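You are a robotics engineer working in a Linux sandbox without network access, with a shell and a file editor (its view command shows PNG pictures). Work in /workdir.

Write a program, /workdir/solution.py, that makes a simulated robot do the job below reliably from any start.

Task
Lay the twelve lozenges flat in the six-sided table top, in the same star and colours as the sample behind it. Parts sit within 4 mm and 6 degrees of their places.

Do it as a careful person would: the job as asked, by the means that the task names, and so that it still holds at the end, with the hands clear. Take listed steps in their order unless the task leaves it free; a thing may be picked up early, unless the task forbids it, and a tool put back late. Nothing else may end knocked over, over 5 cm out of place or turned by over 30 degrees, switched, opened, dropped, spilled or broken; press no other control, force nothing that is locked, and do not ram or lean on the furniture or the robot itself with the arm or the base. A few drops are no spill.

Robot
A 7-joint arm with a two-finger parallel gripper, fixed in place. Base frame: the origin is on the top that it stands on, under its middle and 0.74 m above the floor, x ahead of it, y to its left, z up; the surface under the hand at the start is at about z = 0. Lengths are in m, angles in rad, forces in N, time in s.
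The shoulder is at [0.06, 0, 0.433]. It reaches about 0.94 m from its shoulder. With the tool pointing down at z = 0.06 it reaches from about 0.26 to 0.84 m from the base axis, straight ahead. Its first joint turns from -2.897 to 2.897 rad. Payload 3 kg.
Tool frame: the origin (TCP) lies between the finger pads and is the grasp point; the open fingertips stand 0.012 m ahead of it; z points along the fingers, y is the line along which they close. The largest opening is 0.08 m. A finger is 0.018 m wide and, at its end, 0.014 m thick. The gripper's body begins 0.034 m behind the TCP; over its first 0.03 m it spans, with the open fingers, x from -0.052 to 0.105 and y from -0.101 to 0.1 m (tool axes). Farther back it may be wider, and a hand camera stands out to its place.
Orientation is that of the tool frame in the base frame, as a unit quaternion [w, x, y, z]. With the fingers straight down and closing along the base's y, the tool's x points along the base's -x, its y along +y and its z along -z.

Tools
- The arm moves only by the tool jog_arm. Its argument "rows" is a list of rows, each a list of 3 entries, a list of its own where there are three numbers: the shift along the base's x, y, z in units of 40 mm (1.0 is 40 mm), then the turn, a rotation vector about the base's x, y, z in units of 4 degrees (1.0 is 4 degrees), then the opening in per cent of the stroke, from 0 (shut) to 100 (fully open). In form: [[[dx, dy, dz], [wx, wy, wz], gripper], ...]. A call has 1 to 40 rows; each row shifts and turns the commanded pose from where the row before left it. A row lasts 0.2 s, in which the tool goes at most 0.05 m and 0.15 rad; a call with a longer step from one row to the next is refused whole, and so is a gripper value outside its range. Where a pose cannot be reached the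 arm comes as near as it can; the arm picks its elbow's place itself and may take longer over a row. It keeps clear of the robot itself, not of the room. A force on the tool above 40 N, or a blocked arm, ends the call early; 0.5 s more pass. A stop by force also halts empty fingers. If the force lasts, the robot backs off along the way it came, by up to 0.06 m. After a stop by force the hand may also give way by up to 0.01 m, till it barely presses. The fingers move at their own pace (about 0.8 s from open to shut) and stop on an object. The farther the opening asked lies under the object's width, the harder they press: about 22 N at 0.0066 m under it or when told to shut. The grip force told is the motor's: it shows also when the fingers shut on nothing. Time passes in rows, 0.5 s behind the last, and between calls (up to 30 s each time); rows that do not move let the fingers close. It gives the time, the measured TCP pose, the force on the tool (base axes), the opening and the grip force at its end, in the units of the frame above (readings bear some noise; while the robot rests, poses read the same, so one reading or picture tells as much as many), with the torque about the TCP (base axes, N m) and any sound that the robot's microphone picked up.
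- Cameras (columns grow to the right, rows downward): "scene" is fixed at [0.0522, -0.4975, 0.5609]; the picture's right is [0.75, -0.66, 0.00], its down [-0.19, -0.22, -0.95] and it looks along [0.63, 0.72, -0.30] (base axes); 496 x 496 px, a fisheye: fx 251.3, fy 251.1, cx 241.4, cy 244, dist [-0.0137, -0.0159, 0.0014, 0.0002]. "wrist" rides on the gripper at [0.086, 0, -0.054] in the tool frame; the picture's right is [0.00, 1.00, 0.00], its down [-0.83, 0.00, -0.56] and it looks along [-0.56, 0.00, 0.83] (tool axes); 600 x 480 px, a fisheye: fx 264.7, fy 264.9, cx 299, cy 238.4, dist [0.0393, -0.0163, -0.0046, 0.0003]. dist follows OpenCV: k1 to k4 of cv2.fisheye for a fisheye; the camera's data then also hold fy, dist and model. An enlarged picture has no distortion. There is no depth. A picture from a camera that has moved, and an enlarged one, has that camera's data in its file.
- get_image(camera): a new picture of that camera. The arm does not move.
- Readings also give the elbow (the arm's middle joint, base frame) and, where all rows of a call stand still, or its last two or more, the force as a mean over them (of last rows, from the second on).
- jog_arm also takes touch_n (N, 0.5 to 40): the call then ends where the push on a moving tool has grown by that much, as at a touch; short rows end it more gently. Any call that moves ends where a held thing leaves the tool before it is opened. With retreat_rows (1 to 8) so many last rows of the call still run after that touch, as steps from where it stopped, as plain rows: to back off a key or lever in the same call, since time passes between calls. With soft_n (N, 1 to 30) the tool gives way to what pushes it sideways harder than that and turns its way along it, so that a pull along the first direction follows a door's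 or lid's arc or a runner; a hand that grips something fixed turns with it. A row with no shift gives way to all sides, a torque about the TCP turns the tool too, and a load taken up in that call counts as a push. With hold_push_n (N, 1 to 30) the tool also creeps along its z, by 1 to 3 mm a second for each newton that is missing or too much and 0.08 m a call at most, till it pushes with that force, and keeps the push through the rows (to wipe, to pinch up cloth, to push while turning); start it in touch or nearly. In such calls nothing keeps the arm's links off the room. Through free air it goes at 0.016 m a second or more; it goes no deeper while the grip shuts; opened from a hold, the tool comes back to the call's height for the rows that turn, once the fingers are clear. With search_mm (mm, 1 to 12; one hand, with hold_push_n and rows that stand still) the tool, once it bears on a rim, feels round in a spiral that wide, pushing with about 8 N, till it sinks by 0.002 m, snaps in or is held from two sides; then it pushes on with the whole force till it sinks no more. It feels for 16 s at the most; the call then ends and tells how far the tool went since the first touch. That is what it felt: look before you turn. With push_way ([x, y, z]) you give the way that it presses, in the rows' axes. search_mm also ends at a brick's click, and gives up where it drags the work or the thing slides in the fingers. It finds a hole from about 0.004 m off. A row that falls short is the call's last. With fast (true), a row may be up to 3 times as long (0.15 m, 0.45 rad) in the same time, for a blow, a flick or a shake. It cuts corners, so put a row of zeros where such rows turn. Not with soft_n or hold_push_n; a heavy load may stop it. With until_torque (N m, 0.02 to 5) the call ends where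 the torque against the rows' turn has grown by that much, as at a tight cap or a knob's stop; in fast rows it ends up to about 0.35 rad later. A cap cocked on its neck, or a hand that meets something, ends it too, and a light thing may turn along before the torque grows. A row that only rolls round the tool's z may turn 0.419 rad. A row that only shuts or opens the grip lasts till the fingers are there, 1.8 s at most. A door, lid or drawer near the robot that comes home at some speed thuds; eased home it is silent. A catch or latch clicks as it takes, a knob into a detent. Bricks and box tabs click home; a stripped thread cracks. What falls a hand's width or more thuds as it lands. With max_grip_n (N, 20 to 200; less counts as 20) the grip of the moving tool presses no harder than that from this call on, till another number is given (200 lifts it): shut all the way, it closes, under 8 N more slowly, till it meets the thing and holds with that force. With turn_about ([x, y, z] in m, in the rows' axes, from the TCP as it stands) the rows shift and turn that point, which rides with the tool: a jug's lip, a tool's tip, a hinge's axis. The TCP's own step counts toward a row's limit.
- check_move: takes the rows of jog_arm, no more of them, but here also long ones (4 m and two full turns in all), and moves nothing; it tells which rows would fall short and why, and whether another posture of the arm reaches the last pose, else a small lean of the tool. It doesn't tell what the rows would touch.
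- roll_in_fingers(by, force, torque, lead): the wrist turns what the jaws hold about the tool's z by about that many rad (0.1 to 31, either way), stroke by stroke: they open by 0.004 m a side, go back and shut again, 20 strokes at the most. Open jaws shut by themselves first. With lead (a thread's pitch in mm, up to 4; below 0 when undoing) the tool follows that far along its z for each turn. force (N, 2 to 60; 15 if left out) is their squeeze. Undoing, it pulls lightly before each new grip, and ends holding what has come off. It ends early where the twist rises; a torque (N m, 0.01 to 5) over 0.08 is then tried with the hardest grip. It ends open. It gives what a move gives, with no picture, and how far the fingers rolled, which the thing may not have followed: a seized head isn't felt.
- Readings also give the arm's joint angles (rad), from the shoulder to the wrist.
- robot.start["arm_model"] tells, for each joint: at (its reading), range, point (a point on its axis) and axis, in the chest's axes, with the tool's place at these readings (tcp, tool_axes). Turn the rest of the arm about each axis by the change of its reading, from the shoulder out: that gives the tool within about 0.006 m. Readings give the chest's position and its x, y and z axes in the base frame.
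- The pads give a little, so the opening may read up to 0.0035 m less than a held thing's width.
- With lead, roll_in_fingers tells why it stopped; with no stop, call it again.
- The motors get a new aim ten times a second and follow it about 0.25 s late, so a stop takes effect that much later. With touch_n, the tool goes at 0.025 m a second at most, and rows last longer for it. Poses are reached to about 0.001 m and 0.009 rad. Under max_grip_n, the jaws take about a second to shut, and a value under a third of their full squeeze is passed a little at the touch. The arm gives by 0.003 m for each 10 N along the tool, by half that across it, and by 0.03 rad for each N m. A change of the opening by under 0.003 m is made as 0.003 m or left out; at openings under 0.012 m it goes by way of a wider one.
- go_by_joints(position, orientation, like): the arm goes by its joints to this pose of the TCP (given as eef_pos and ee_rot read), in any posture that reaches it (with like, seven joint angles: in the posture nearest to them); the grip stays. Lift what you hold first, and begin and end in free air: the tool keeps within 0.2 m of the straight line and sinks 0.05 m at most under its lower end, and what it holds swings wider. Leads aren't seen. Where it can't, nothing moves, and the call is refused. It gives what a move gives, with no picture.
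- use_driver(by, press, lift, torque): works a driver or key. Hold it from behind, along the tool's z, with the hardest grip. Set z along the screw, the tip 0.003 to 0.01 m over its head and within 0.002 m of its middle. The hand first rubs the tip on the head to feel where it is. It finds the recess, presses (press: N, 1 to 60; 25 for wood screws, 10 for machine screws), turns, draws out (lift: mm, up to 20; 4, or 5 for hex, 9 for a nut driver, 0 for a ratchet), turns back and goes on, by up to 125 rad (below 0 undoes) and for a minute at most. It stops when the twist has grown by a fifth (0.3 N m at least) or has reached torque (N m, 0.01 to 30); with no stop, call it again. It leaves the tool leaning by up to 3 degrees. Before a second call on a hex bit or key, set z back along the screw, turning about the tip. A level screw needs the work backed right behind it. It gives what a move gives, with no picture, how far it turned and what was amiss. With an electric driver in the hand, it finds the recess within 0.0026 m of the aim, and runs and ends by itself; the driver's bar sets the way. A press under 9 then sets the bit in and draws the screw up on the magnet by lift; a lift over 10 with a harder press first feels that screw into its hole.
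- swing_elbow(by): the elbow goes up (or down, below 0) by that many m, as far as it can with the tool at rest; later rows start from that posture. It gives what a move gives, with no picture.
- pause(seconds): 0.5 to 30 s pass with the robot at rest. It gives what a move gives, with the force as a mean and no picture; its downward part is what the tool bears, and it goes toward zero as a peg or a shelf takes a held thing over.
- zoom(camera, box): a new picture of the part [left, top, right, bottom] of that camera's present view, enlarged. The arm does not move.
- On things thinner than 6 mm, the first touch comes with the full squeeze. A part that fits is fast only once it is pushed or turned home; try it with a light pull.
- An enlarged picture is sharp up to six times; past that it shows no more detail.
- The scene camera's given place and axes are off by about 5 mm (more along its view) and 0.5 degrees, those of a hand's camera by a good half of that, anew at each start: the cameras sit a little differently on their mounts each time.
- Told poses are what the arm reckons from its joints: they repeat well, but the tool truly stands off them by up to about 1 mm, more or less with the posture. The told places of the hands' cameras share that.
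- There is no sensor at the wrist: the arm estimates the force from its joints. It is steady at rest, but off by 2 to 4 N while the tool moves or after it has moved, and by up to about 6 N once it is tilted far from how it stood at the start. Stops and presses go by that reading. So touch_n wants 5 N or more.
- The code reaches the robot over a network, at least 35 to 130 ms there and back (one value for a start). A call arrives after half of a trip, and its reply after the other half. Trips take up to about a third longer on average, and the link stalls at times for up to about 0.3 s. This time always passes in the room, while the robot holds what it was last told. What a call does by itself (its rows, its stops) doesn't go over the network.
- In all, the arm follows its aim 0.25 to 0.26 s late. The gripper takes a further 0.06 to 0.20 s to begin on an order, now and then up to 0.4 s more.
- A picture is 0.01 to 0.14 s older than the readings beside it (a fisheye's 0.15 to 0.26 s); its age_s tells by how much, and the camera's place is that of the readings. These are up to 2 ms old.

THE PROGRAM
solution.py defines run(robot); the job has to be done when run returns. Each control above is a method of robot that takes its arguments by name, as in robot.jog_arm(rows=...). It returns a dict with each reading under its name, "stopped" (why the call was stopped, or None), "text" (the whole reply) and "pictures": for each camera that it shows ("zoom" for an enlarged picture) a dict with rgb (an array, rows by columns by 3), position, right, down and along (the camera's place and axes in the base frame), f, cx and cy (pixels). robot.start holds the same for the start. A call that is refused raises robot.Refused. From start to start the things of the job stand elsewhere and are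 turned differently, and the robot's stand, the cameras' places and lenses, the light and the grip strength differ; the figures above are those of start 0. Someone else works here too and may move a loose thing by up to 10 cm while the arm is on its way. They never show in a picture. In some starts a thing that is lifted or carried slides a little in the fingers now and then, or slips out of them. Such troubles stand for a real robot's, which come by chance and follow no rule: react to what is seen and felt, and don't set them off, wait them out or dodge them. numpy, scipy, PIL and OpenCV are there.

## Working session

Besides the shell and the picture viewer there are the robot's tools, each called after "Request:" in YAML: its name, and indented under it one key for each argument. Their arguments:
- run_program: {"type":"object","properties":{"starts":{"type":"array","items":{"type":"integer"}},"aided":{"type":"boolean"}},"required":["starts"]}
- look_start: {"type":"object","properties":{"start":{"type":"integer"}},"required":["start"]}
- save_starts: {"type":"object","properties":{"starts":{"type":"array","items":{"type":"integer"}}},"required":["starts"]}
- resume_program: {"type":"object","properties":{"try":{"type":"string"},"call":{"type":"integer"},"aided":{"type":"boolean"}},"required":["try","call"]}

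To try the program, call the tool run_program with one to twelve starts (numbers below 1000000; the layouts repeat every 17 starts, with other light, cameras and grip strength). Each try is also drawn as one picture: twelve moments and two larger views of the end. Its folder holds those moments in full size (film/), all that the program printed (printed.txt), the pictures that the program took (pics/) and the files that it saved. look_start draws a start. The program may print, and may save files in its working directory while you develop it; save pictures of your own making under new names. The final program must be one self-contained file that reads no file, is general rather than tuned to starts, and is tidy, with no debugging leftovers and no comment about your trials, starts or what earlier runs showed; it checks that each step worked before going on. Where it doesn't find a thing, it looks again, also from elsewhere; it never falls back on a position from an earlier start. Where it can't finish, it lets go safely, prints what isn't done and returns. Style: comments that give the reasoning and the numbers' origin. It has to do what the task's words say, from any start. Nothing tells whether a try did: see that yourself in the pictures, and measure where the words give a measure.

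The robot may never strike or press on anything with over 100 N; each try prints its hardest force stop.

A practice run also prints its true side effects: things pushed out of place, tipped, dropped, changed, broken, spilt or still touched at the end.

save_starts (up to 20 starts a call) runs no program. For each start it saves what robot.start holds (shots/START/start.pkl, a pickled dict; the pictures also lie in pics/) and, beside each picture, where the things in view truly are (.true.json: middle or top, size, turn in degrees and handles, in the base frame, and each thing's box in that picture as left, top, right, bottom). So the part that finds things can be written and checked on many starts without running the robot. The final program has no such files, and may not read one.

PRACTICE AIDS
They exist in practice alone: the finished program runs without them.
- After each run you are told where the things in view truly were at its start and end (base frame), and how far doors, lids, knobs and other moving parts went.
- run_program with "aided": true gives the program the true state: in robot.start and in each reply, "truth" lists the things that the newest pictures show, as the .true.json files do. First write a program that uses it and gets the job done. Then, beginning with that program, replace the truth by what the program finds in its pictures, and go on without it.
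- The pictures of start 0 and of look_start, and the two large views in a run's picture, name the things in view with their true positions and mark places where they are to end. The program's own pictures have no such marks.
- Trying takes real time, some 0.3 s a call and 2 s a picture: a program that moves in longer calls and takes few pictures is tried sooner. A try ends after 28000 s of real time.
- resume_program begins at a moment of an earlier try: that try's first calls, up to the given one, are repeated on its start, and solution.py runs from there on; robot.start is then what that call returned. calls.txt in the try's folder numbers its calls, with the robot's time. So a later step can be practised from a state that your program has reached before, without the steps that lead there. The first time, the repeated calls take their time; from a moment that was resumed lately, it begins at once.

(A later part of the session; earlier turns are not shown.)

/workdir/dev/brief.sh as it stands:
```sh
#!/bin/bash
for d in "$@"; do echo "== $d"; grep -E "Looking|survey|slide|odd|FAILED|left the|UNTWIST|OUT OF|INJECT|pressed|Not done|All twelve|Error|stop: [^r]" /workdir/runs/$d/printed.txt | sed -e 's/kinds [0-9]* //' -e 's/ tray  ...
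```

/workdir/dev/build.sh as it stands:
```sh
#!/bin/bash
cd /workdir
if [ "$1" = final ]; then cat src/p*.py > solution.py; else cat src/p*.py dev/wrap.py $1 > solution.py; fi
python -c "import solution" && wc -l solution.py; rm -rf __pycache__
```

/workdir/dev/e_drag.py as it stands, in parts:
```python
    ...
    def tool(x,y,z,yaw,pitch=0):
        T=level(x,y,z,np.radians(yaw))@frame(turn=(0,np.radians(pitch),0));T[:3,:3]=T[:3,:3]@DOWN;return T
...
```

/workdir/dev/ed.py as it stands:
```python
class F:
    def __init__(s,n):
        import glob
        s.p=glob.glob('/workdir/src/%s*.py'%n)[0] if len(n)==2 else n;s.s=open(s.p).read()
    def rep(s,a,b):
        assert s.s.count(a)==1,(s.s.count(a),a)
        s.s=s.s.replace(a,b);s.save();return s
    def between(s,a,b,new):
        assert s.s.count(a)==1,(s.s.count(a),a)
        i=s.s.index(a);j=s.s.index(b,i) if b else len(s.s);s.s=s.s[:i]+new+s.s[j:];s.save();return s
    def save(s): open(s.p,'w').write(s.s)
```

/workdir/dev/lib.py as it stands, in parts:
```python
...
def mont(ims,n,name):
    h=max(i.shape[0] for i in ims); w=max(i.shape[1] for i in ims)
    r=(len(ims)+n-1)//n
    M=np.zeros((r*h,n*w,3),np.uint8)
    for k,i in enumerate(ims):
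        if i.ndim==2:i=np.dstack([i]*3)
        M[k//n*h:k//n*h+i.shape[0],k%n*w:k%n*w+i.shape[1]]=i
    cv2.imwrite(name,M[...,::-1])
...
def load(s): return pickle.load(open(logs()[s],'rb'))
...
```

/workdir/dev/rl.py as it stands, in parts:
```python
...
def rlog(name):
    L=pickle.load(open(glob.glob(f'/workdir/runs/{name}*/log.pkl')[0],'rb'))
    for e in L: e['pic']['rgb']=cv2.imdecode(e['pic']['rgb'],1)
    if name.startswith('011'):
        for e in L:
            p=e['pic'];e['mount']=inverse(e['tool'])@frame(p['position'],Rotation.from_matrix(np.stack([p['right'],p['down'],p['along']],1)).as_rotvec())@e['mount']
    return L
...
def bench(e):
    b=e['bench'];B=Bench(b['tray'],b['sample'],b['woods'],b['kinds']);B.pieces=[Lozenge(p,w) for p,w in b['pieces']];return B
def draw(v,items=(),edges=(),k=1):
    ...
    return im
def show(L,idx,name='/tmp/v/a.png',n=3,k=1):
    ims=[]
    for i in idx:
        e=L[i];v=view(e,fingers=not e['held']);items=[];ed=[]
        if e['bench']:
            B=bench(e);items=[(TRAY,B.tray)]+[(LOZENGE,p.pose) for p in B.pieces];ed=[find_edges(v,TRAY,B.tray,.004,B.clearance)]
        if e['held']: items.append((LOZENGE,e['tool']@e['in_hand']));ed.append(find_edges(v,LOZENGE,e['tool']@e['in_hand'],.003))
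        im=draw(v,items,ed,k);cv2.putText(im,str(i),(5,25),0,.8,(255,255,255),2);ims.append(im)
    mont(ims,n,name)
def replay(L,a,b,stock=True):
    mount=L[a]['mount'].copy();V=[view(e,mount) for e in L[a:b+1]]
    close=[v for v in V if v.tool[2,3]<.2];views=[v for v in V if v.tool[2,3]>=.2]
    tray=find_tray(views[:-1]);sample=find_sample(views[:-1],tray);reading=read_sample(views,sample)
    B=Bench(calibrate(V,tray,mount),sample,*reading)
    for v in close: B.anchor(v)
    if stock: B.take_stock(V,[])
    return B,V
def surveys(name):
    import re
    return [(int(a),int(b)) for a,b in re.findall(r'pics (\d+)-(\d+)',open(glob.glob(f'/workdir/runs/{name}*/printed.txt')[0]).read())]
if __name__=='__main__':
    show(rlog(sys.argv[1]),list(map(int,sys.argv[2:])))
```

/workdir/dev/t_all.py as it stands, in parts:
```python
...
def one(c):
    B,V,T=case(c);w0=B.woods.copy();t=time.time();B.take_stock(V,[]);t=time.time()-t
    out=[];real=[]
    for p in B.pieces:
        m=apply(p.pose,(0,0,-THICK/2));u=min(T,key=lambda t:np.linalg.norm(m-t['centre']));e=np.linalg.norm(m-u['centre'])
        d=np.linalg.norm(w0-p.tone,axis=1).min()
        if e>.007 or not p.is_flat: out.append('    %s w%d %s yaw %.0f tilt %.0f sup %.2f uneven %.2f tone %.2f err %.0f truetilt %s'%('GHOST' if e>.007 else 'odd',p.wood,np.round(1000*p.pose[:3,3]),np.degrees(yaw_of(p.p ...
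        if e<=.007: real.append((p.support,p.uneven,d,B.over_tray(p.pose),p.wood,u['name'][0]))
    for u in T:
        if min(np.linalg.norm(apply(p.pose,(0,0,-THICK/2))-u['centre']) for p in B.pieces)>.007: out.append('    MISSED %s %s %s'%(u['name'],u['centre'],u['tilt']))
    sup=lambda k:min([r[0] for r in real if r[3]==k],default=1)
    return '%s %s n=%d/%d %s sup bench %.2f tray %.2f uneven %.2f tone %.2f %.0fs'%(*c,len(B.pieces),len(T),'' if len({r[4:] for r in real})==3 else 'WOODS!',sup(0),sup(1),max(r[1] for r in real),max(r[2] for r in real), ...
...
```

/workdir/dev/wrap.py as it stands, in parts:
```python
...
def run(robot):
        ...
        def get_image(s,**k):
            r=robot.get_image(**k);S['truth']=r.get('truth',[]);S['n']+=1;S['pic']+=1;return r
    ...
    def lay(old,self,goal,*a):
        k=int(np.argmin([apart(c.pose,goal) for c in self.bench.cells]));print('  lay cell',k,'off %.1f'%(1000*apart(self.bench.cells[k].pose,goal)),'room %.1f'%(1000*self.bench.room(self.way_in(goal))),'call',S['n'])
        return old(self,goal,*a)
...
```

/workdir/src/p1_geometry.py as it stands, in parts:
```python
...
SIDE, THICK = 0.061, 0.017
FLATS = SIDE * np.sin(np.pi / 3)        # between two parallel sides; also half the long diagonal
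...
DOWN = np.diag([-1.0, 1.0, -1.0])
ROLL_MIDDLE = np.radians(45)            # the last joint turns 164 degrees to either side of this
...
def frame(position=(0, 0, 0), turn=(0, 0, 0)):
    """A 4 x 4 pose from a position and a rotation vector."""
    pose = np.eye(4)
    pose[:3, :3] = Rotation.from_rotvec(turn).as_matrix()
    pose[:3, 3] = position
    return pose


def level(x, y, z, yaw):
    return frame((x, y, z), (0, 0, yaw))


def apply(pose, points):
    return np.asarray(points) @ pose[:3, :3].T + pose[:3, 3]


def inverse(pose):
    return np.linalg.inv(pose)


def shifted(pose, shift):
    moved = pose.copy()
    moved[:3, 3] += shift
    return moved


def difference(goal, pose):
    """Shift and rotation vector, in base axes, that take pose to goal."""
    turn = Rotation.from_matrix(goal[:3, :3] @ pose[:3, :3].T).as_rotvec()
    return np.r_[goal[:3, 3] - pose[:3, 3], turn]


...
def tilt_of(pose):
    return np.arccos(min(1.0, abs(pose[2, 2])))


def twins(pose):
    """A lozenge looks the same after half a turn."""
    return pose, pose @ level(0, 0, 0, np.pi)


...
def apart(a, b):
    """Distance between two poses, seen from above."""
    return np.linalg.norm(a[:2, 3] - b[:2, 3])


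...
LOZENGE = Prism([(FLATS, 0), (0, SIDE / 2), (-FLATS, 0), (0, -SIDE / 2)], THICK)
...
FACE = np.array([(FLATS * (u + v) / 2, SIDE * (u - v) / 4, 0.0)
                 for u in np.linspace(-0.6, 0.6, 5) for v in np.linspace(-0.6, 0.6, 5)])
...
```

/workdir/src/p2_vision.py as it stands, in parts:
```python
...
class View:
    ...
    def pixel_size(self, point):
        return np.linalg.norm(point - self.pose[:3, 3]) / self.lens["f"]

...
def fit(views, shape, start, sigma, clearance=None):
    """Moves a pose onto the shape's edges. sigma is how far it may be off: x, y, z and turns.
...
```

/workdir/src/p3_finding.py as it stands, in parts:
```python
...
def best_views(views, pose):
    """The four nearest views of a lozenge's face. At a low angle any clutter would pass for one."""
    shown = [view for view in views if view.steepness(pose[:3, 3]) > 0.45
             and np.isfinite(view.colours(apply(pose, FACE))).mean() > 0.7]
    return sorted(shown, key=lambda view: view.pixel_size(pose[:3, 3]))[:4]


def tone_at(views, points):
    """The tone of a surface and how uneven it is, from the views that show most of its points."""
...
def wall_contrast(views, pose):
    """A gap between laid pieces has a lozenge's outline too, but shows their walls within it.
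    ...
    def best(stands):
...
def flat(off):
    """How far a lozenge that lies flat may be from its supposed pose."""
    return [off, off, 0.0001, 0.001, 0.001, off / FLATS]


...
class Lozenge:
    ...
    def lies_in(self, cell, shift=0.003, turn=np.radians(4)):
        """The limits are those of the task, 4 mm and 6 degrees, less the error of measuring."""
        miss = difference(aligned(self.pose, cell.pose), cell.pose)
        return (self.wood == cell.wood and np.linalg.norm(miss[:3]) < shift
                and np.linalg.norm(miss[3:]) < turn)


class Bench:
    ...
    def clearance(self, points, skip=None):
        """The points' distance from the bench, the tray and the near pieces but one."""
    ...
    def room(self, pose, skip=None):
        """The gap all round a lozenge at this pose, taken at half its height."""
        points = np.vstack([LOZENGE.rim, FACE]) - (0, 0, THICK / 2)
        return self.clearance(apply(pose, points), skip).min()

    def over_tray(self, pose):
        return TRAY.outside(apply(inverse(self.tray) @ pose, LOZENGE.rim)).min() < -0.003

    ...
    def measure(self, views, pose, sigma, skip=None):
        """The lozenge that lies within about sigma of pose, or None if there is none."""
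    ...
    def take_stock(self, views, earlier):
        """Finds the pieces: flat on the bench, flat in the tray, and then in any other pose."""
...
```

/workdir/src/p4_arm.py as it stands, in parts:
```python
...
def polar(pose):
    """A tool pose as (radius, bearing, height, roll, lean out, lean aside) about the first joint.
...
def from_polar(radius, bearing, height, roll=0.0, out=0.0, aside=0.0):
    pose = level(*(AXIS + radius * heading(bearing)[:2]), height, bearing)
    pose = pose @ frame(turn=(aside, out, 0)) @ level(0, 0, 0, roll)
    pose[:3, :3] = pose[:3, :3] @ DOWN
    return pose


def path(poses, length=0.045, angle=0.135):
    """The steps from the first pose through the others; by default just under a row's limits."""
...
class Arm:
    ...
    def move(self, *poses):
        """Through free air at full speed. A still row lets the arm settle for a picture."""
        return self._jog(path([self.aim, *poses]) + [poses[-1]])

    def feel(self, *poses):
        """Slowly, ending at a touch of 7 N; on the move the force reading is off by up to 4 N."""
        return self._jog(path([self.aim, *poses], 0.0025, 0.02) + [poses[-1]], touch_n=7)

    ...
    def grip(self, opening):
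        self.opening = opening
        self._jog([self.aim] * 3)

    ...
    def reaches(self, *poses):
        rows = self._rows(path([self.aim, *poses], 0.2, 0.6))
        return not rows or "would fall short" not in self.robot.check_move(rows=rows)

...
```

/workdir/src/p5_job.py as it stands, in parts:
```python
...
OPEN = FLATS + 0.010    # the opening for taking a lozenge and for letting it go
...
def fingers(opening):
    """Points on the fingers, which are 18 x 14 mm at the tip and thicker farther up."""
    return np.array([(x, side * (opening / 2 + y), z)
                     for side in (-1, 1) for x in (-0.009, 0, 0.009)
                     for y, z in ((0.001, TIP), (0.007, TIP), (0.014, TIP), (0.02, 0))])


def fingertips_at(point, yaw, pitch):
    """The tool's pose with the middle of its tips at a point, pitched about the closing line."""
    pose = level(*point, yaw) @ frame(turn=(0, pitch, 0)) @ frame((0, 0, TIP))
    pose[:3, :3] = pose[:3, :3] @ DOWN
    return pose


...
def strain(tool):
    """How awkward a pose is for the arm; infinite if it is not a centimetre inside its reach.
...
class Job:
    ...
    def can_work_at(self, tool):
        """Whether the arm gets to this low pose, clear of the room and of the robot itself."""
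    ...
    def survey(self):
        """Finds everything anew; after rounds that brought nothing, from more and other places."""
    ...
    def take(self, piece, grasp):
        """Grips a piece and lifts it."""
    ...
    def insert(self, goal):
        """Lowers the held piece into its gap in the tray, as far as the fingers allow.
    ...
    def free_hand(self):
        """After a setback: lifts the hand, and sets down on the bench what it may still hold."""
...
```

View /workdir/runs/019_start39/film.png

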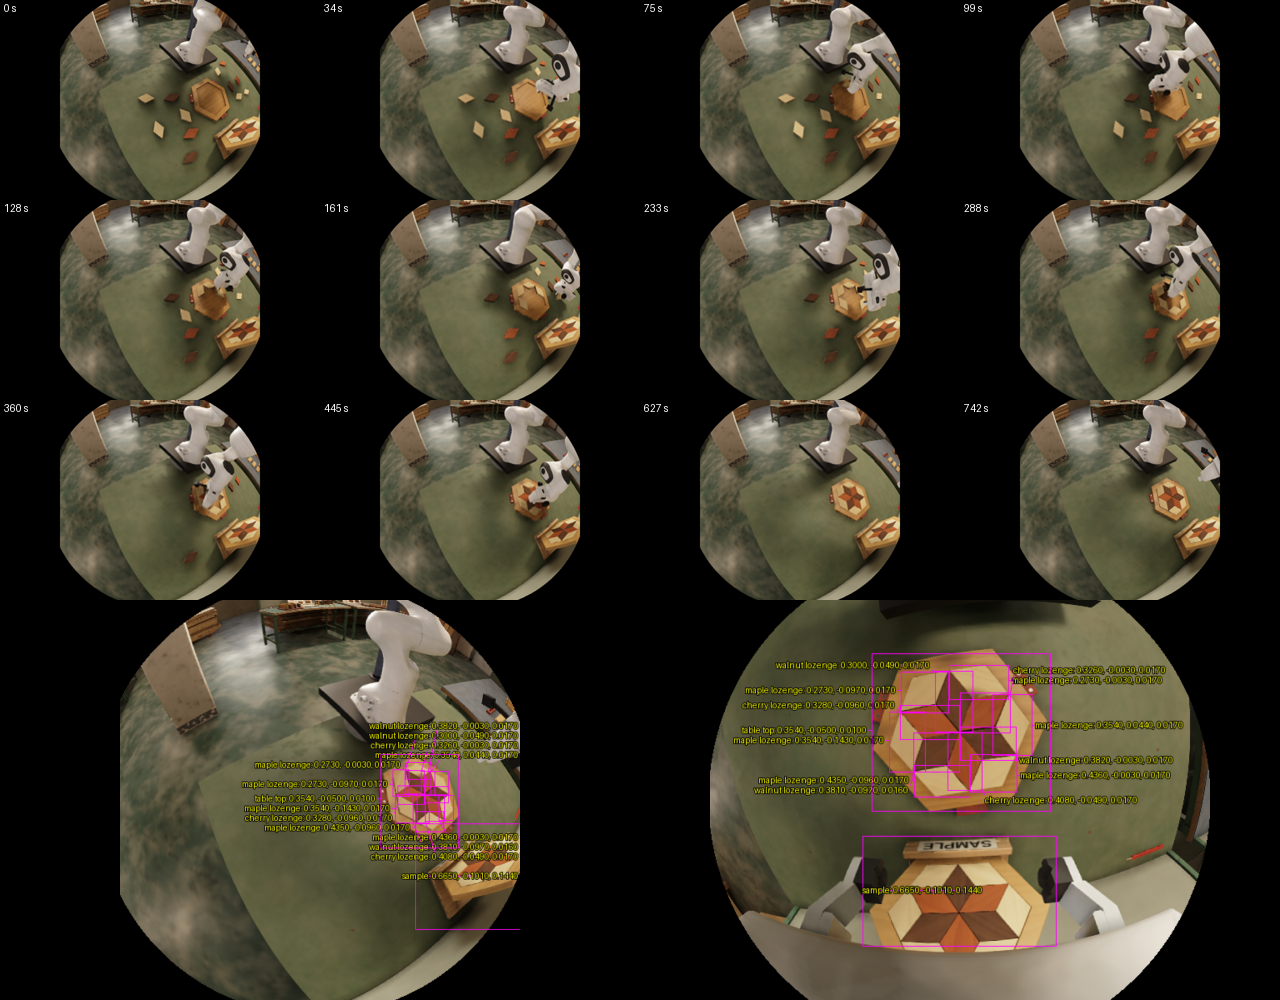

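```bash
cd /workdir; dev/brief.sh 019_start35 019_start37 019_start38 019_start39 019_start41 019_start43; cd dev; export OMP_NUM_THREADS=1 OPENBLAS_NUM_THREADS=1; cat > /tmp/v/d1.py <<'EOF'
import sys; sys.path.insert(0,'/workdir/dev')
from rl import *
name='019_start39';L=rlog(name)
for a,b in surveys(name)[-4:]:
    B,V=replay(L,a,b,False)
    B.take_stock(V,[])
    print(a,b,len(B.pieces))
    for k,c in enumerate(B.cells):
        if any(p.lies_in(c) for p in B.pieces): continue
        for s in (flat(.0015),flat(.003)):
            vs=best_views(V,c.pose)
            pose,sup=fit(vs,LOZENGE,c.pose,s,lambda p:B.clearance(p))
            t,u=tone_at(vs,apply(pose,FACE))
            print(' cell',k,'sup',np.round(sup,2),'tone d',np.linalg.norm(B.woods-t,axis=1).round(2),'uneven %.2f'%u,'room %.1f'%(1000*B.room(pose)),'wall %.2f'%wall_contrast(V,pose),'off',(1000*difference(pose,c.pose)).round(1))
    print(' walls',[round(float(wall_contrast(V,p.pose)),2) for p in B.pieces])
EOF
python /tmp/v/d1.py
```

```text
== 019_start35
survey 0 pics 0-10 call 28 t=38 pieces 12 [6, 3, 3] open 12 minsup 0.80
survey 0 pics 71-81 call 321 t=364 pieces 12 [6, 3, 3] open 0 minsup 0.96
All twelve lozenges lie in their places.
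== 019_start37
survey 0 pics 0-10 call 28 t=40 pieces 12 [6, 3, 3] open 12 minsup 0.93
Looking again: a lozenge is not where it was expected.
survey 0 pics 12-22 call 65 t=94 pieces 12 [6, 3, 3] open 12 minsup 0.85
survey 0 pics 83-93 call 363 t=434 pieces 12 [6, 3, 3] open 0 minsup 0.94
All twelve lozenges lie in their places.
== 019_start38
survey 0 pics 0-10 call 28 t=40 pieces 12 [6, 3, 3] open 12 minsup 1.00
Looking again: a lozenge is not where it was expected.
survey 0 pics 37-47 call 176 t=221 pieces 12 [6, 3, 3] open 7 minsup 0.94
slide by 2.5 tilt 0 call 220
      pressed: wanted [0.6, -4.2] went [1.0, -3.0, -0.1] force [-1.7, 4.8, 7.7]
slide by 2.8 tilt 0 call 276
      pressed: wanted [4.4, -1.5] went [4.4, -1.3, 0.0] force [-2.9, 1.6, 7.9]
survey 0 pics 87-97 call 381 t=469 pieces 12 [6, 3, 3] open 0 minsup 0.93
All twelve lozenges lie in their places.
== 019_start39
survey 0 pics 0-10 call 28 t=41 pieces 12 [6, 3, 3] open 12 minsup 1.00
     [call 154] stop: row 4: the held thing left the tool;  [0.2929, 0.2517, 0.07] [-0.5, 1.5, -0.7] 0.0091 [0.84, 0.51, -0.09, 2.76, -
Looking again: the move was cut short.
survey 0 pics 38-48 call 184 t=236 pieces 12 [6, 3, 3] open 7 minsup 1.00
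slide by 2.4 tilt 0 call 229
      pressed: wanted [0.6, 4.0] went [0.4, 2.3, 0.0] force [-1.5, -8.5, 6.9]
slide by 1.5 tilt 0 call 286
      pressed: wanted [2.7, 0.6] went [1.5, 0.2, 0.0] force [-4.9, -3.7, 7.0]
survey 0 pics 88-98 call 391 t=494 pieces 11 [6, 2, 3] open 1 minsup 0.91
survey 1 pics 99-109 call 421 t=566 pieces 11 [6, 2, 3] open 1 minsup 0.92
survey 2 pics 110-121 call 454 t=644 pieces 11 [6, 2, 3] open 1 minsup 0.89
survey 3 pics 122-133 call 486 t=720 pieces 12 [6, 3, 3] open 0 minsup 0.91
All twelve lozenges lie in their places.
== 019_start41
survey 0 pics 0-10 call 28 t=40 pieces 12 [6, 3, 3] open 12 minsup 1.00
Looking again: a lozenge is not where it was expected.
survey 0 pics 66-76 call 301 t=371 pieces 12 [6, 3, 3] open 1 minsup 0.91
survey 0 pics 82-92 call 354 t=449 pieces 12 [6, 3, 3] open 0 minsup 0.91
All twelve lozenges lie in their places.
== 019_start43
survey 0 pics 0-10 call 28 t=40 pieces 12 [6, 3, 3] open 12 minsup 0.96
slide by 1.7 tilt 0 call 231
      pressed: wanted [-2.7, -0.5] went [-1.0, -0.3, 0.1] force [0.7, 1.4, 10.1]
survey 0 pics 73-83 call 338 t=409 pieces 12 [6, 3, 3] open 0 minsup 0.97
All twelve lozenges lie in their places.
88 98 11
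 cell 11 sup [0.96 0.99] tone d [2.07 0.26 2.83] uneven 0.19 room 0.1 wall 1.04 off [ 0.4 -0.8  0.2 -0.1  0.   7.2]
 cell 11 sup [1. 1.] tone d [2.1  0.24 2.8 ] uneven 0.19 room -0.1 wall 1.04 off [ 0.4 -1.1  0.2 -0.1  0.1  1.2]
 walls [0.22, 0.19, 0.2, 0.07, 0.49, 0.26, 0.2, 0.11, 0.13, 0.27, 0.26]
99 109 11
 cell 11 sup [0.83 0.96] tone d [2.36 0.24 2.79] uneven 0.18 room 0.2 wall 1.01 off [ 0.5 -0.7  0.1 -0.1  0.  11.6]
 cell 11 sup [1. 1.] tone d [2.35 0.25 2.81] uneven 0.18 room -0.1 wall 1.01 off [ 0.6 -1.   0.2 -0.1  0.   5.1]
 walls [0.21, 0.17, 0.13, 0.19, 0.46, 0.36, 0.17, 0.14, 0.24, 0.23, 0.19]
110 121 11
 cell 11 sup [0.81 0.95] tone d [2.49 0.24 2.84] uneven 0.23 room 0.3 wall 0.99 off [ 0.2 -0.8  0.2  0.  -0.1 -5.2]
 cell 11 sup [0.78 0.94] tone d [2.53 0.21 2.8 ] uneven 0.23 room 0.6 wall 0.95 off [ 0.2 -0.3  0.1 -0.   0.   7.7]
 walls [0.28, 0.17, 0.22, 0.11, 0.36, 0.31, 0.23, 0.17, 0.31, 0.14, 0.2]
122 133 12
 walls [0.24, 0.23, 0.26, 0.07, 0.41, 0.46, 0.17, 0.09, 0.21, 0.16, 0.17, 0.82]
```

```bash
cd /workdir/dev; export OMP_NUM_THREADS=1 OPENBLAS_NUM_THREADS=1; cat > /tmp/v/d2.py <<'EOF'
import sys; sys.path.insert(0,'/workdir/dev')
from rl import *
def walls(views,pose):
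    depth=.009;out=[]
    for view in views:
        eye = apply(inverse(pose), view.pose[:3, 3]);row=[]
        middle, _ = tone_at([view], apply(pose, 0.6 * FACE))
        for start, end, normal in zip(LOZENGE.starts, LOZENGE.ends, LOZENGE.normals):
            inset = depth * (FLATS / 2 - normal @ eye) / np.linalg.norm(eye)
            if inset > 0.001 + 3 * view.pixel_size(pose[:3, 3]):
                wall = np.linspace(start, end, 15)[4:-4] - (0, 0, depth)
                row.append(np.linalg.norm(tone_at([view], apply(pose, wall))[0] - middle))
            else: row.append(np.nan)
        out.append(row)
    return np.array(out)
if __name__=='__main__':
    name='019_start39';L=rlog(name)
    a,b=88,98
    B,V=replay(L,a,b,False)
    print(walls(V,B.cells[11].pose).round(2))
    ims=[]
    for v in V[-4:]:
        im=draw(v,[(LOZENGE,B.cells[11].pose)]);ims.append(im)
    mont(ims,2,'/tmp/v/a.png')
EOF
python /tmp/v/d2.py
```

```text
[[ nan  nan  nan  nan]
 [ nan  nan  nan  nan]
 [ nan  nan  nan  nan]
 [ nan  nan  nan  nan]
 [ nan  nan  nan  nan]
 [ nan  nan  nan  nan]
 [ nan  nan  nan  nan]
 [ nan  nan  nan 0.39]
 [ nan  nan 0.07  nan]
 [ nan 1.03  nan  nan]
 [ nan  nan  nan  nan]]
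```

View /tmp/v/a.png

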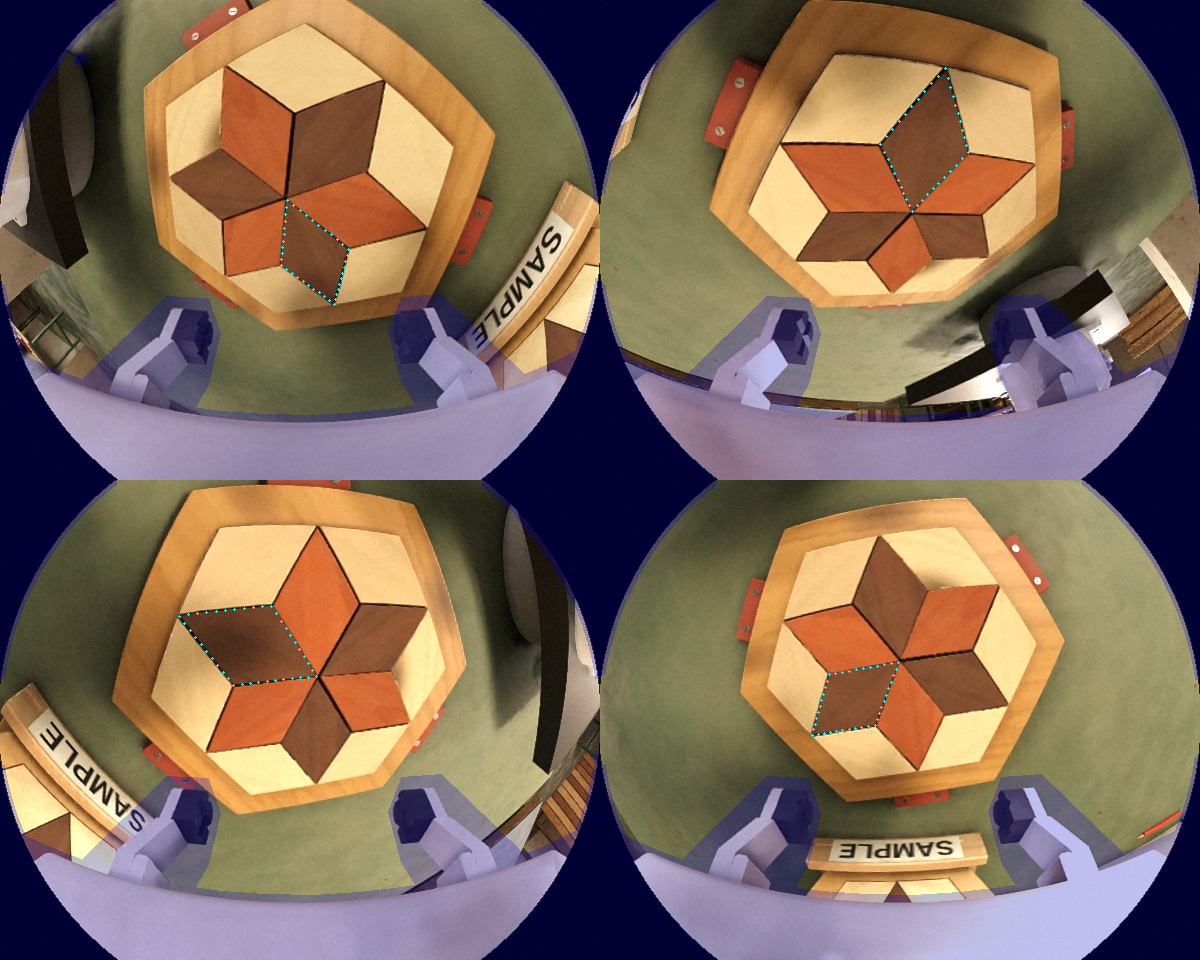

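```bash
cd /workdir/dev; export OMP_NUM_THREADS=1 OPENBLAS_NUM_THREADS=1; cat > /workdir/dev/t_wall.py <<'EOF'
from rl import *
from multiprocessing import Pool
import os
cv2.setNumThreads(1)
def one(name):
    try: L=rlog(name);S=surveys(name)
    except Exception as e: return []
    out=[]
    for a,b in S:
        if b+1<len(L) and L[b+1]['bench'] and not L[b+1]['bench']['pieces']: continue
        try:
            nxt=L[b+1] if b+1<len(L) else None
            # quick: use logged bench if there is one after the survey
            if nxt is not None and nxt['bench'] and nxt['bench']['pieces']:
                B=bench(nxt)
                if not any(B.over_tray(p.pose) for p in B.pieces): continue
            B,V=replay(L,a,b,False)
        except Exception as e: continue
        T=[t for e in L[a:b+1] for t in e['truth'] if 'loz' in t['name']]
        if nxt is not None and nxt['bench'] and nxt['bench']['pieces']: known=[p for p,w in nxt['bench']['pieces']]
        else: known=[c.pose for c in B.cells]
        for k,c in enumerate(B.cells):
            p=B.measure(V,c.pose,flat(.002))
            if p is None: continue
            if T:
                d=[(np.linalg.norm(np.array(t['centre'])[:2]-c.pose[:2,3]),t['tilt'],t['centre'][2]) for t in T]
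                if any(x[0]<.07 and (x[1]>3 or x[2]>.02) for x in d): continue
                filled=min(d)[0]<.006
            else: filled=min(apart(q,c.pose) for q in known)<.006 or (name=='019_start39' and a>=88)
            out.append(dict(name=name,a=a,k=k,filled=filled,pose=p.pose,uneven=p.uneven,sup=p.support,tone=np.linalg.norm(B.woods-p.tone,axis=1).min(),views=[(i,v.tool) for i,v in zip(range(a,b+1),V) if v.tool[2,3]<.2],mount=V[0].mount))
    return out
if __name__=='__main__':
    names=[n for n in sorted(os.listdir('/workdir/runs')) if n[:3]>='012' and os.path.exists(f'/workdir/runs/{n}/log.pkl')]
    with Pool(2) as P: R=sum(P.map(one,names,1),[])
    pickle.dump(R,open('/tmp/v/wall.pkl','wb'));print(len(R),sum(r['filled'] for r in R))
EOF
time python t_wall.py
```

```text
761 755
real	4m34.757s
user	8m42.949s
sys	0m2.922s
```

```bash
cd /workdir/dev; export OMP_NUM_THREADS=1 OPENBLAS_NUM_THREADS=1; cat > /tmp/v/d3.py <<'EOF'
import sys; sys.path.insert(0,'/workdir/dev')
from rl import *
import warnings;warnings.simplefilter('ignore')
R=pickle.load(open('/tmp/v/wall.pkl','rb'))
def walls(views,pose):
    depth=.009;A=[];D=[];E=[]
    for view in views:
        eye = apply(inverse(pose), view.pose[:3, 3])
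        middle, _ = tone_at([view], apply(pose, 0.6 * FACE))
        for start, end, normal in zip(LOZENGE.starts, LOZENGE.ends, LOZENGE.normals):
            inset = depth * (FLATS / 2 - normal @ eye) / np.linalg.norm(eye)
            if inset > 0.001 + 3 * view.pixel_size(pose[:3, 3]):
                line = np.linspace(start, end, 15)[4:-4]
                w=tone_at([view], apply(pose, line-(0,0,depth)))[0]
                A.append(np.linalg.norm(w - middle))
                D.append(np.linalg.norm(w - tone_at([view], apply(pose, line-(0,0,THICK)-.006*normal))[0]))
    return np.array(A),np.array(D)
cur=None;rows=[]
for r in R:
    if r['name']!=cur: cur=r['name'];L=rlog(cur);cache={}
    V=[]
    for i,tool in r['views']:
        if i not in cache: v=view(L[i],r['mount']);v.tool=tool;cache[i]=v
        V.append(cache[i])
    A,D=walls(V,r['pose']);r['A']=A[np.isfinite(A)];r['D']=D[np.isfinite(D)]
    if not r['filled']: print('GAP',r['name'],r['a'],r['k'],'sup %.2f uneven %.2f tone %.2f'%(r['sup'],r['uneven'],r['tone']),r['A'].round(2),r['D'].round(2))
F=[r for r in R if r['filled']]
print('count',np.bincount([len(r['A']) for r in F]))
for key in 'AD':
    for nm,fn in (('max',np.max),('mean',np.mean),('median',np.median)):
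        v=np.array([fn(r[key]) if len(r[key]) else 0 for r in F]);print(key,nm,np.percentile(v,[50,90,99]).round(2),np.sort(v)[-8:].round(2))
print('uneven',np.sort([r['uneven'] for r in F])[-12:].round(2))
print('tone',np.sort([r['tone'] for r in F])[-12:].round(2))
print('sup',np.sort([r['sup'] for r in F])[:12].round(2))
pickle.dump(R,open('/tmp/v/wall2.pkl','wb'))
EOF
time python /tmp/v/d3.py
```

```text
GAP 012_start3 0 6 sup 0.88 uneven 0.15 tone 1.07 [0.51 0.89 0.82 1.41 1.27] [0.45 0.94 0.65 1.   0.66]
GAP 013_start0 90 7 sup 0.97 uneven 0.20 tone 1.03 [0.68 2.57 0.92 0.98 0.75 2.2 ] [0.6  2.44 0.75 0.64 0.44 2.18]
GAP 013_start14 35 0 sup 0.74 uneven 0.04 tone 0.57 [0.17 0.44 0.09 0.02 0.04 0.89] [0.1  0.44 0.07 0.02 0.05 0.93]
GAP 014_start6 58 9 sup 1.00 uneven 0.11 tone 0.22 [0.09 0.1  0.23] [0.13 0.12 0.16]
GAP 018_start10 190 7 sup 0.99 uneven 0.18 tone 1.12 [2.96 0.89 0.9  1.76 0.87 0.91] [2.85 0.8  0.64 1.65 0.58 0.89]
GAP 019_start41 66 6 sup 0.82 uneven 0.17 tone 1.13 [1.33 0.69 1.58 0.71 1.57] [1.17 0.68 0.9  0.7  0.94]
count [  0   0   0  54 229 285 186   1]
A max [0.16 0.3  0.5 ] [0.52 0.56 0.84 0.85 0.88 0.93 0.99 1.01]
A mean [0.09 0.18 0.29] [0.29 0.3  0.37 0.4  0.46 0.53 0.53 0.53]
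A median [0.08 0.17 0.26] [0.26 0.28 0.33 0.34 0.46 0.47 0.52 0.66]
D max [0.13 0.24 0.43] [0.45 0.46 0.47 0.54 0.92 1.11 1.72 1.81]
D mean [0.08 0.14 0.21] [0.21 0.24 0.24 0.26 0.26 0.34 0.41 0.45]
D median [0.07 0.13 0.2 ] [0.2  0.2  0.2  0.22 0.22 0.23 0.25 0.27]
uneven [0.19 0.19 0.19 0.19 0.19 0.21 0.21 0.21 0.21 0.22 0.22 0.25]
tone [1.33 1.34 1.37 1.39 1.47 1.47 1.47 1.49 1.5  1.51 1.53 1.6 ]
sup [0.83 0.83 0.84 0.85 0.86 0.86 0.86 0.87 0.87 0.87 0.87 0.87]
real	0m26.268s
user	0m24.396s
sys	0m0.852s
```

```bash
cd /workdir/dev; export OMP_NUM_THREADS=1 OPENBLAS_NUM_THREADS=1; cat > /tmp/v/d4.py <<'EOF'
import sys; sys.path.insert(0,'/workdir/dev')
from rl import *
R=pickle.load(open('/tmp/v/wall2.pkl','rb'));ims=[]
for r in R:
    if r['filled'] or r['name'] not in('013_start14','014_start6','012_start3'): continue
    L=rlog(r['name'])
    for i,tool in r['views'][1::2]:
        v=view(L[i],r['mount']);v.tool=tool;ims.append(draw(v,[(LOZENGE,r['pose'])])[:360])
mont(ims,2,'/tmp/v/a.png')
EOF
python /tmp/v/d4.py
```

```text
(no output)
```

View /tmp/v/a.png

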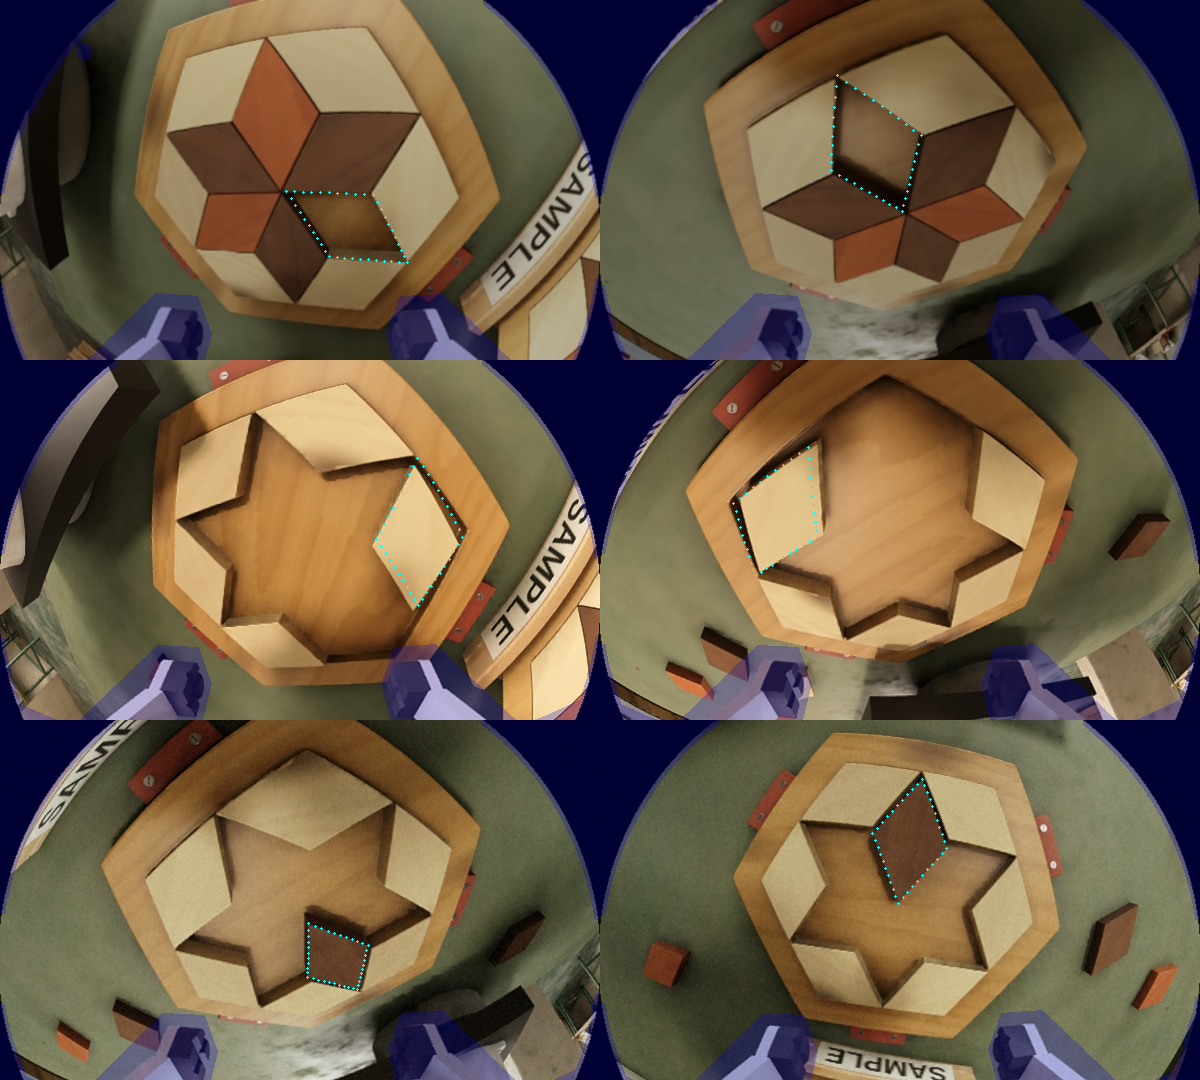

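```bash
cd /workdir/dev; cat > /tmp/v/e2.py <<'EOF'
import sys; sys.path.insert(0,'/workdir/dev')
from ed import F
f=F('p3')
f.between('def wall_contrast','def stands_out','''def wall_contrast(views, pose):
    """A gap between laid pieces has a lozenge's outline too, but shows their walls within it.

    Gives how far the tone differs between where a wall would be and the floor before it: under
    0.3 on a piece, over 0.6 in a gap. The median is taken, since shadows spoil single values.
    """
    depth, contrasts = 0.009, []
    for view in views:
        eye = apply(inverse(pose), view.pose[:3, 3])
        for start, end, normal in zip(LOZENGE.starts, LOZENGE.ends, LOZENGE.normals):
            inset = depth * (FLATS / 2 - normal @ eye) / np.linalg.norm(eye)
            if inset > 0.001 + 3 * view.pixel_size(pose[:3, 3]):
                side = np.linspace(start, end, 15)[4:-4]
                wall, _ = tone_at([view], apply(pose, side - (0, 0, depth)))
                floor, _ = tone_at([view], apply(pose, side - (0, 0, THICK) - 0.006 * normal))
                contrasts.append(np.linalg.norm(wall - floor))
    return np.median(list(filter(np.isfinite, contrasts)) or 0)


''')
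f.rep('wall_contrast(views, pose) < 0.85','wall_contrast(views, pose) < 0.45')
EOF
python /tmp/v/e2.py
cat > /tmp/v/stand.py <<'EOF'

# staged: stands some pieces on their sides, then goes on with the job
def _stand(job,piece,at):
    A=job.arm;best=None
    for pose in twins(piece.pose):
        for yaw in np.radians((30,-30)):
            for s in (1,-1):
                g=fingertips_at((0,0,-.013+.009*np.sin(.62)),yaw,s*.62);t=pose@g
                if t[2,0]>0 and strain(t)<np.inf and job.can_work_at(t) and job.bench.clearance(apply(t,fingers(OPEN)),piece).min()>0:
                    if best is None or strain(t)<best[0]: best=(strain(t),pose,g)
    if best is None: return False
    piece.pose=best[1];job.take(piece,best[2])
    outs=[]
    for yaw in np.radians(np.arange(0,360,20)):
        for s in (1,-1):
            t=level(*at,.067,yaw)@frame(turn=(0,s*.9,0));t[:3,:3]=t[:3,:3]@DOWN
            if t[2,0]<0 and abs(polar(t)[3]-ROLL_MIDDLE)<2.3: outs.append((abs(polar(t)[4])+.1*abs(polar(t)[3]),t))
    for c,t in sorted(outs,key=lambda o:o[0]):
        mid=from_polar(.42,polar(t)[1],.15,polar(t)[3])
        way=[from_polar(.42,polar(A.aim)[1],.15,polar(A.aim)[3]),mid,shifted(t,(0,0,.08)),shifted(t,(0,0,.02))]
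        if A.reaches(*way,t): break
    A.move(*way);A.feel(shifted(t,(0,0,-.02)));print('STAND at',A.pose[:3,3],np.degrees(tilt_of(A.pose@job.in_hand)))
    A.grip(.08);A.move(shifted(A.aim,(0,0,.08)));job.held=None
    r=A.robot.get_image(camera='scene')
    A.move(mid)
    print('TRUTH',[(t['name'],t['centre'],t['tilt']) for t in r['truth'] if 'loz' in t['name'] and t['tilt']>5])
    return True
_work=Job.work
def _w(self):
    self.survey();n=0
    for p in sorted(self.bench.pieces,key=lambda p:abs(polar(p.pose)[0]-.42)):
        at=p.pose[:2,3].copy() if n!=1 else self.bench.tray[:2,3]+(.02,0)
        try: n+=_stand(self,p,at)
        except Setback as e: print(e);self.free_hand()
        if n>=4: break
    self.survey();self.idle=2;self.survey()
    return False
Job.work=_w
EOF
cd ..; dev/build.sh /tmp/v/stand.py
```

```text
1572 solution.py
```

Request:
run_program:
  starts: [3]
  aided: true

```text
start 3: the program ran to its end; ended at 347 s after 192 calls; force stops 0; side effects: none; picture: runs/020_start3/film.png
truly, at the start (base frame, m): maple lozenge middle [0.156, 0.297, 0.009], turned -79.0 degrees; maple lozenge middle [0.35, -0.2, 0.009], turned -25.0 degrees; maple lozenge middle [0.507, 0.44, 0.009], turned -112.0 degrees; maple lozenge middle [0.159, -0.342, 0.009], turned -129.0 degrees; maple lozenge middle [0.462, 0.291, 0.009], turned -110.0 degrees; maple lozenge middle [0.334, -0.341, 0.009], turned -34.0 degrees; walnut lozenge middle [0.33, 0.302, 0.009], turned -14.0 degrees; cherry lozenge middle [0.46, -0.218, 0.009], turned -91.0 degrees; walnut lozenge middle [0.203, -0.2, 0.009], turned -88.0 degrees; cherry lozenge middle [0.385, 0.469, 0.009], turned 99.0 degrees; walnut lozenge middle [0.552, -0.209,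 0.009], turned -99.0 degrees; cherry lozenge middle [0.183, 0.446, 0.009], turned -130.0 degrees
truly, at the end (base frame, m): maple lozenge middle [0.143, 0.308, 0.027], turned 90.0 degrees; maple lozenge middle [0.335, -0.205, 0.027], turned -27.0 degrees; maple lozenge middle [0.507, 0.44, 0.009], turned -112.0 degrees; maple lozenge middle [0.159, -0.342, 0.009], turned -129.0 degrees; maple lozenge middle [0.462, 0.291, 0.009], turned -110.0 degrees; maple lozenge middle [0.374, 0.089, 0.017], turned 167.0 degrees; walnut lozenge middle [0.319, 0.3, 0.027], turned 43.0 degrees; cherry lozenge middle [0.46, -0.218, 0.009], turned -91.0 degrees; walnut lozenge middle [0.203, -0.2, 0.009], turned -88.0 degrees; cherry lozenge middle [0.385, 0.469, 0.009], turned 99.0 degrees; walnut lozenge middle [0.552, -0.209, 0.009], turned -99.0 degrees; cherry lozenge middle [0.183, 0.446, 0.009], turned -130.0 degrees; sample middle [0.635, 0.144, 0.144], turned -90.0 degrees; table top middle [0.355, 0.05, 0.01], turned -90.0 degrees
up [[1.0, 1.0]] T-est [-0.5, 1.4, 0.4] yaw -0.4 tilt 0  j [0.64, -0.04, 2.22]
    held #19 w 52.2 change [1.0, -0.9, -1.0] [-0.1, 0.7, 0.2] sup [[1.0, 1.0]] tilt 0.6 T-est [-0.7, 1.2, -1.8] yaw -0.3 tilt 0 
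     [call 97] stop: row 15: the force on the tool changed by as much  [0.351, -0.2011, 0.0549] [-0.5, -0.8, 1.8] 0.0522 [1.03, 1.27, -0.79, 2.52, 0.67, 0.43, 1.76]
STAND at [ 0.351  -0.2011  0.0549] 86.23800212701248
      release miss [0.3, -0.9, 7.9, 2.2, -2.4, -6.3] z 54.9
TRUTH [('maple lozenge', [0.335, -0.205, 0.027], 90), ('walnut lozenge', [0.319, 0.3, 0.027], 90)]
take wood 0 r 0.500 az 37 roll 64 lean 16 tips [0.0, 0.0, -7.8] call 102 t=159 checks 28
     swing [0.29, 0.42, -0.73, 2.58, 0.86, 0.36, 0.87] [-0.23, 0.3, -0.3, 2.63, 0.35, 0.24, 1.24]
    recheck #20 [0.0, 0.0, 0.0] yaw 0.0 sup [[0.0, 0.75]] T-est [-0.0, -1.0, 0.4] yaw -0.4 tilt 0  j [0.8, 0.17, 1.9]
a lozenge is not where it was expected
take wood 0 r 0.320 az 72 roll -2 lean 35 tips [0.0, 0.0, -7.8] call 109 t=170 checks 31
    recheck #21 [1.4, 0.9, 0.1] yaw 0.3 sup [[1.0, 1.0]] T-est [-0.2, -1.9, 0.4] yaw 0.3 tilt 0  j [0.66, 0.42, 2.33]
    held #22 w 52.2 change [1.4, -0.9, -0.7] [0.0, 1.1, 0.1] sup [[1.0, 1.0]] tilt 1.1 T-est [-0.7, -0.1, -0.9] yaw 0.5 tilt 0 
     [call 123] stop: row 15: the force on the tool changed by as much  [0.1546, 0.2986, 0.0551] [-1.3, 1.0, 1.7] 0.0522 [-0.26, 1.13, 0.8, 2.49, -0.51, 0.68, -2.08]
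STAND at [0.1546 0.2986 0.0551] 85.8230434375848
      release miss [-0.2, 0.5, 8.1, 4.5, -2.2, -4.4] z 55.1
TRUTH [('maple lozenge', [0.143, 0.308, 0.027], 90), ('maple lozenge', [0.335, -0.205, 0.027], 90), ('walnut lozenge', [0.319, 0.3, 0.027], 90)]
     swing [0.61, 0.25, 0.58, 2.7, -0.32, 0.5, 0.23] [0.6, 0.25, 0.58, 2.69, -0.33, 0.5, 0.23]
survey 0 pics 23-33 call 157 t=238 pieces 9 [4, 2, 3] kinds 000000212121 open 12 minsup 0.97 tray [355.1, 50.1] 0.10 mount [-1.8, 1.8, 3.5, -0.1, -2.5, -2.9] real 63
   odd piece wood 0 [373.7, 89.5, 25.2] yaw 166.9 tilt 0.0 sup 1.00 T-est [0.3, -0.5, 0.3] yaw 0.1 tilt 0
     swing [-0.31, 0.15, 0.45, 2.71, -0.14, 0.55, 0.1] [-0.31, 0.15, 0.45, 2.71, -0.14, 0.55, 0.1]
survey 2 pics 34-45 call 189 t=314 pieces 9 [4, 2, 3] kinds 000000212121 open 12 minsup 0.96 tray [355.1, 50.3] 0.12 mount [-1.2, 1.3, 3.2, -2.1, -4.1, -3.1] real 73
   odd piece wood 0 [373.6, 89.7, 25.2] yaw 167.1 tilt 0.0 sup 1.00 T-est [0.4, -0.7, 0.3] yaw -0.1 tilt 0
Not done: 12 of the twelve places are not filled.
end t=347 calls 192 pics 50
```

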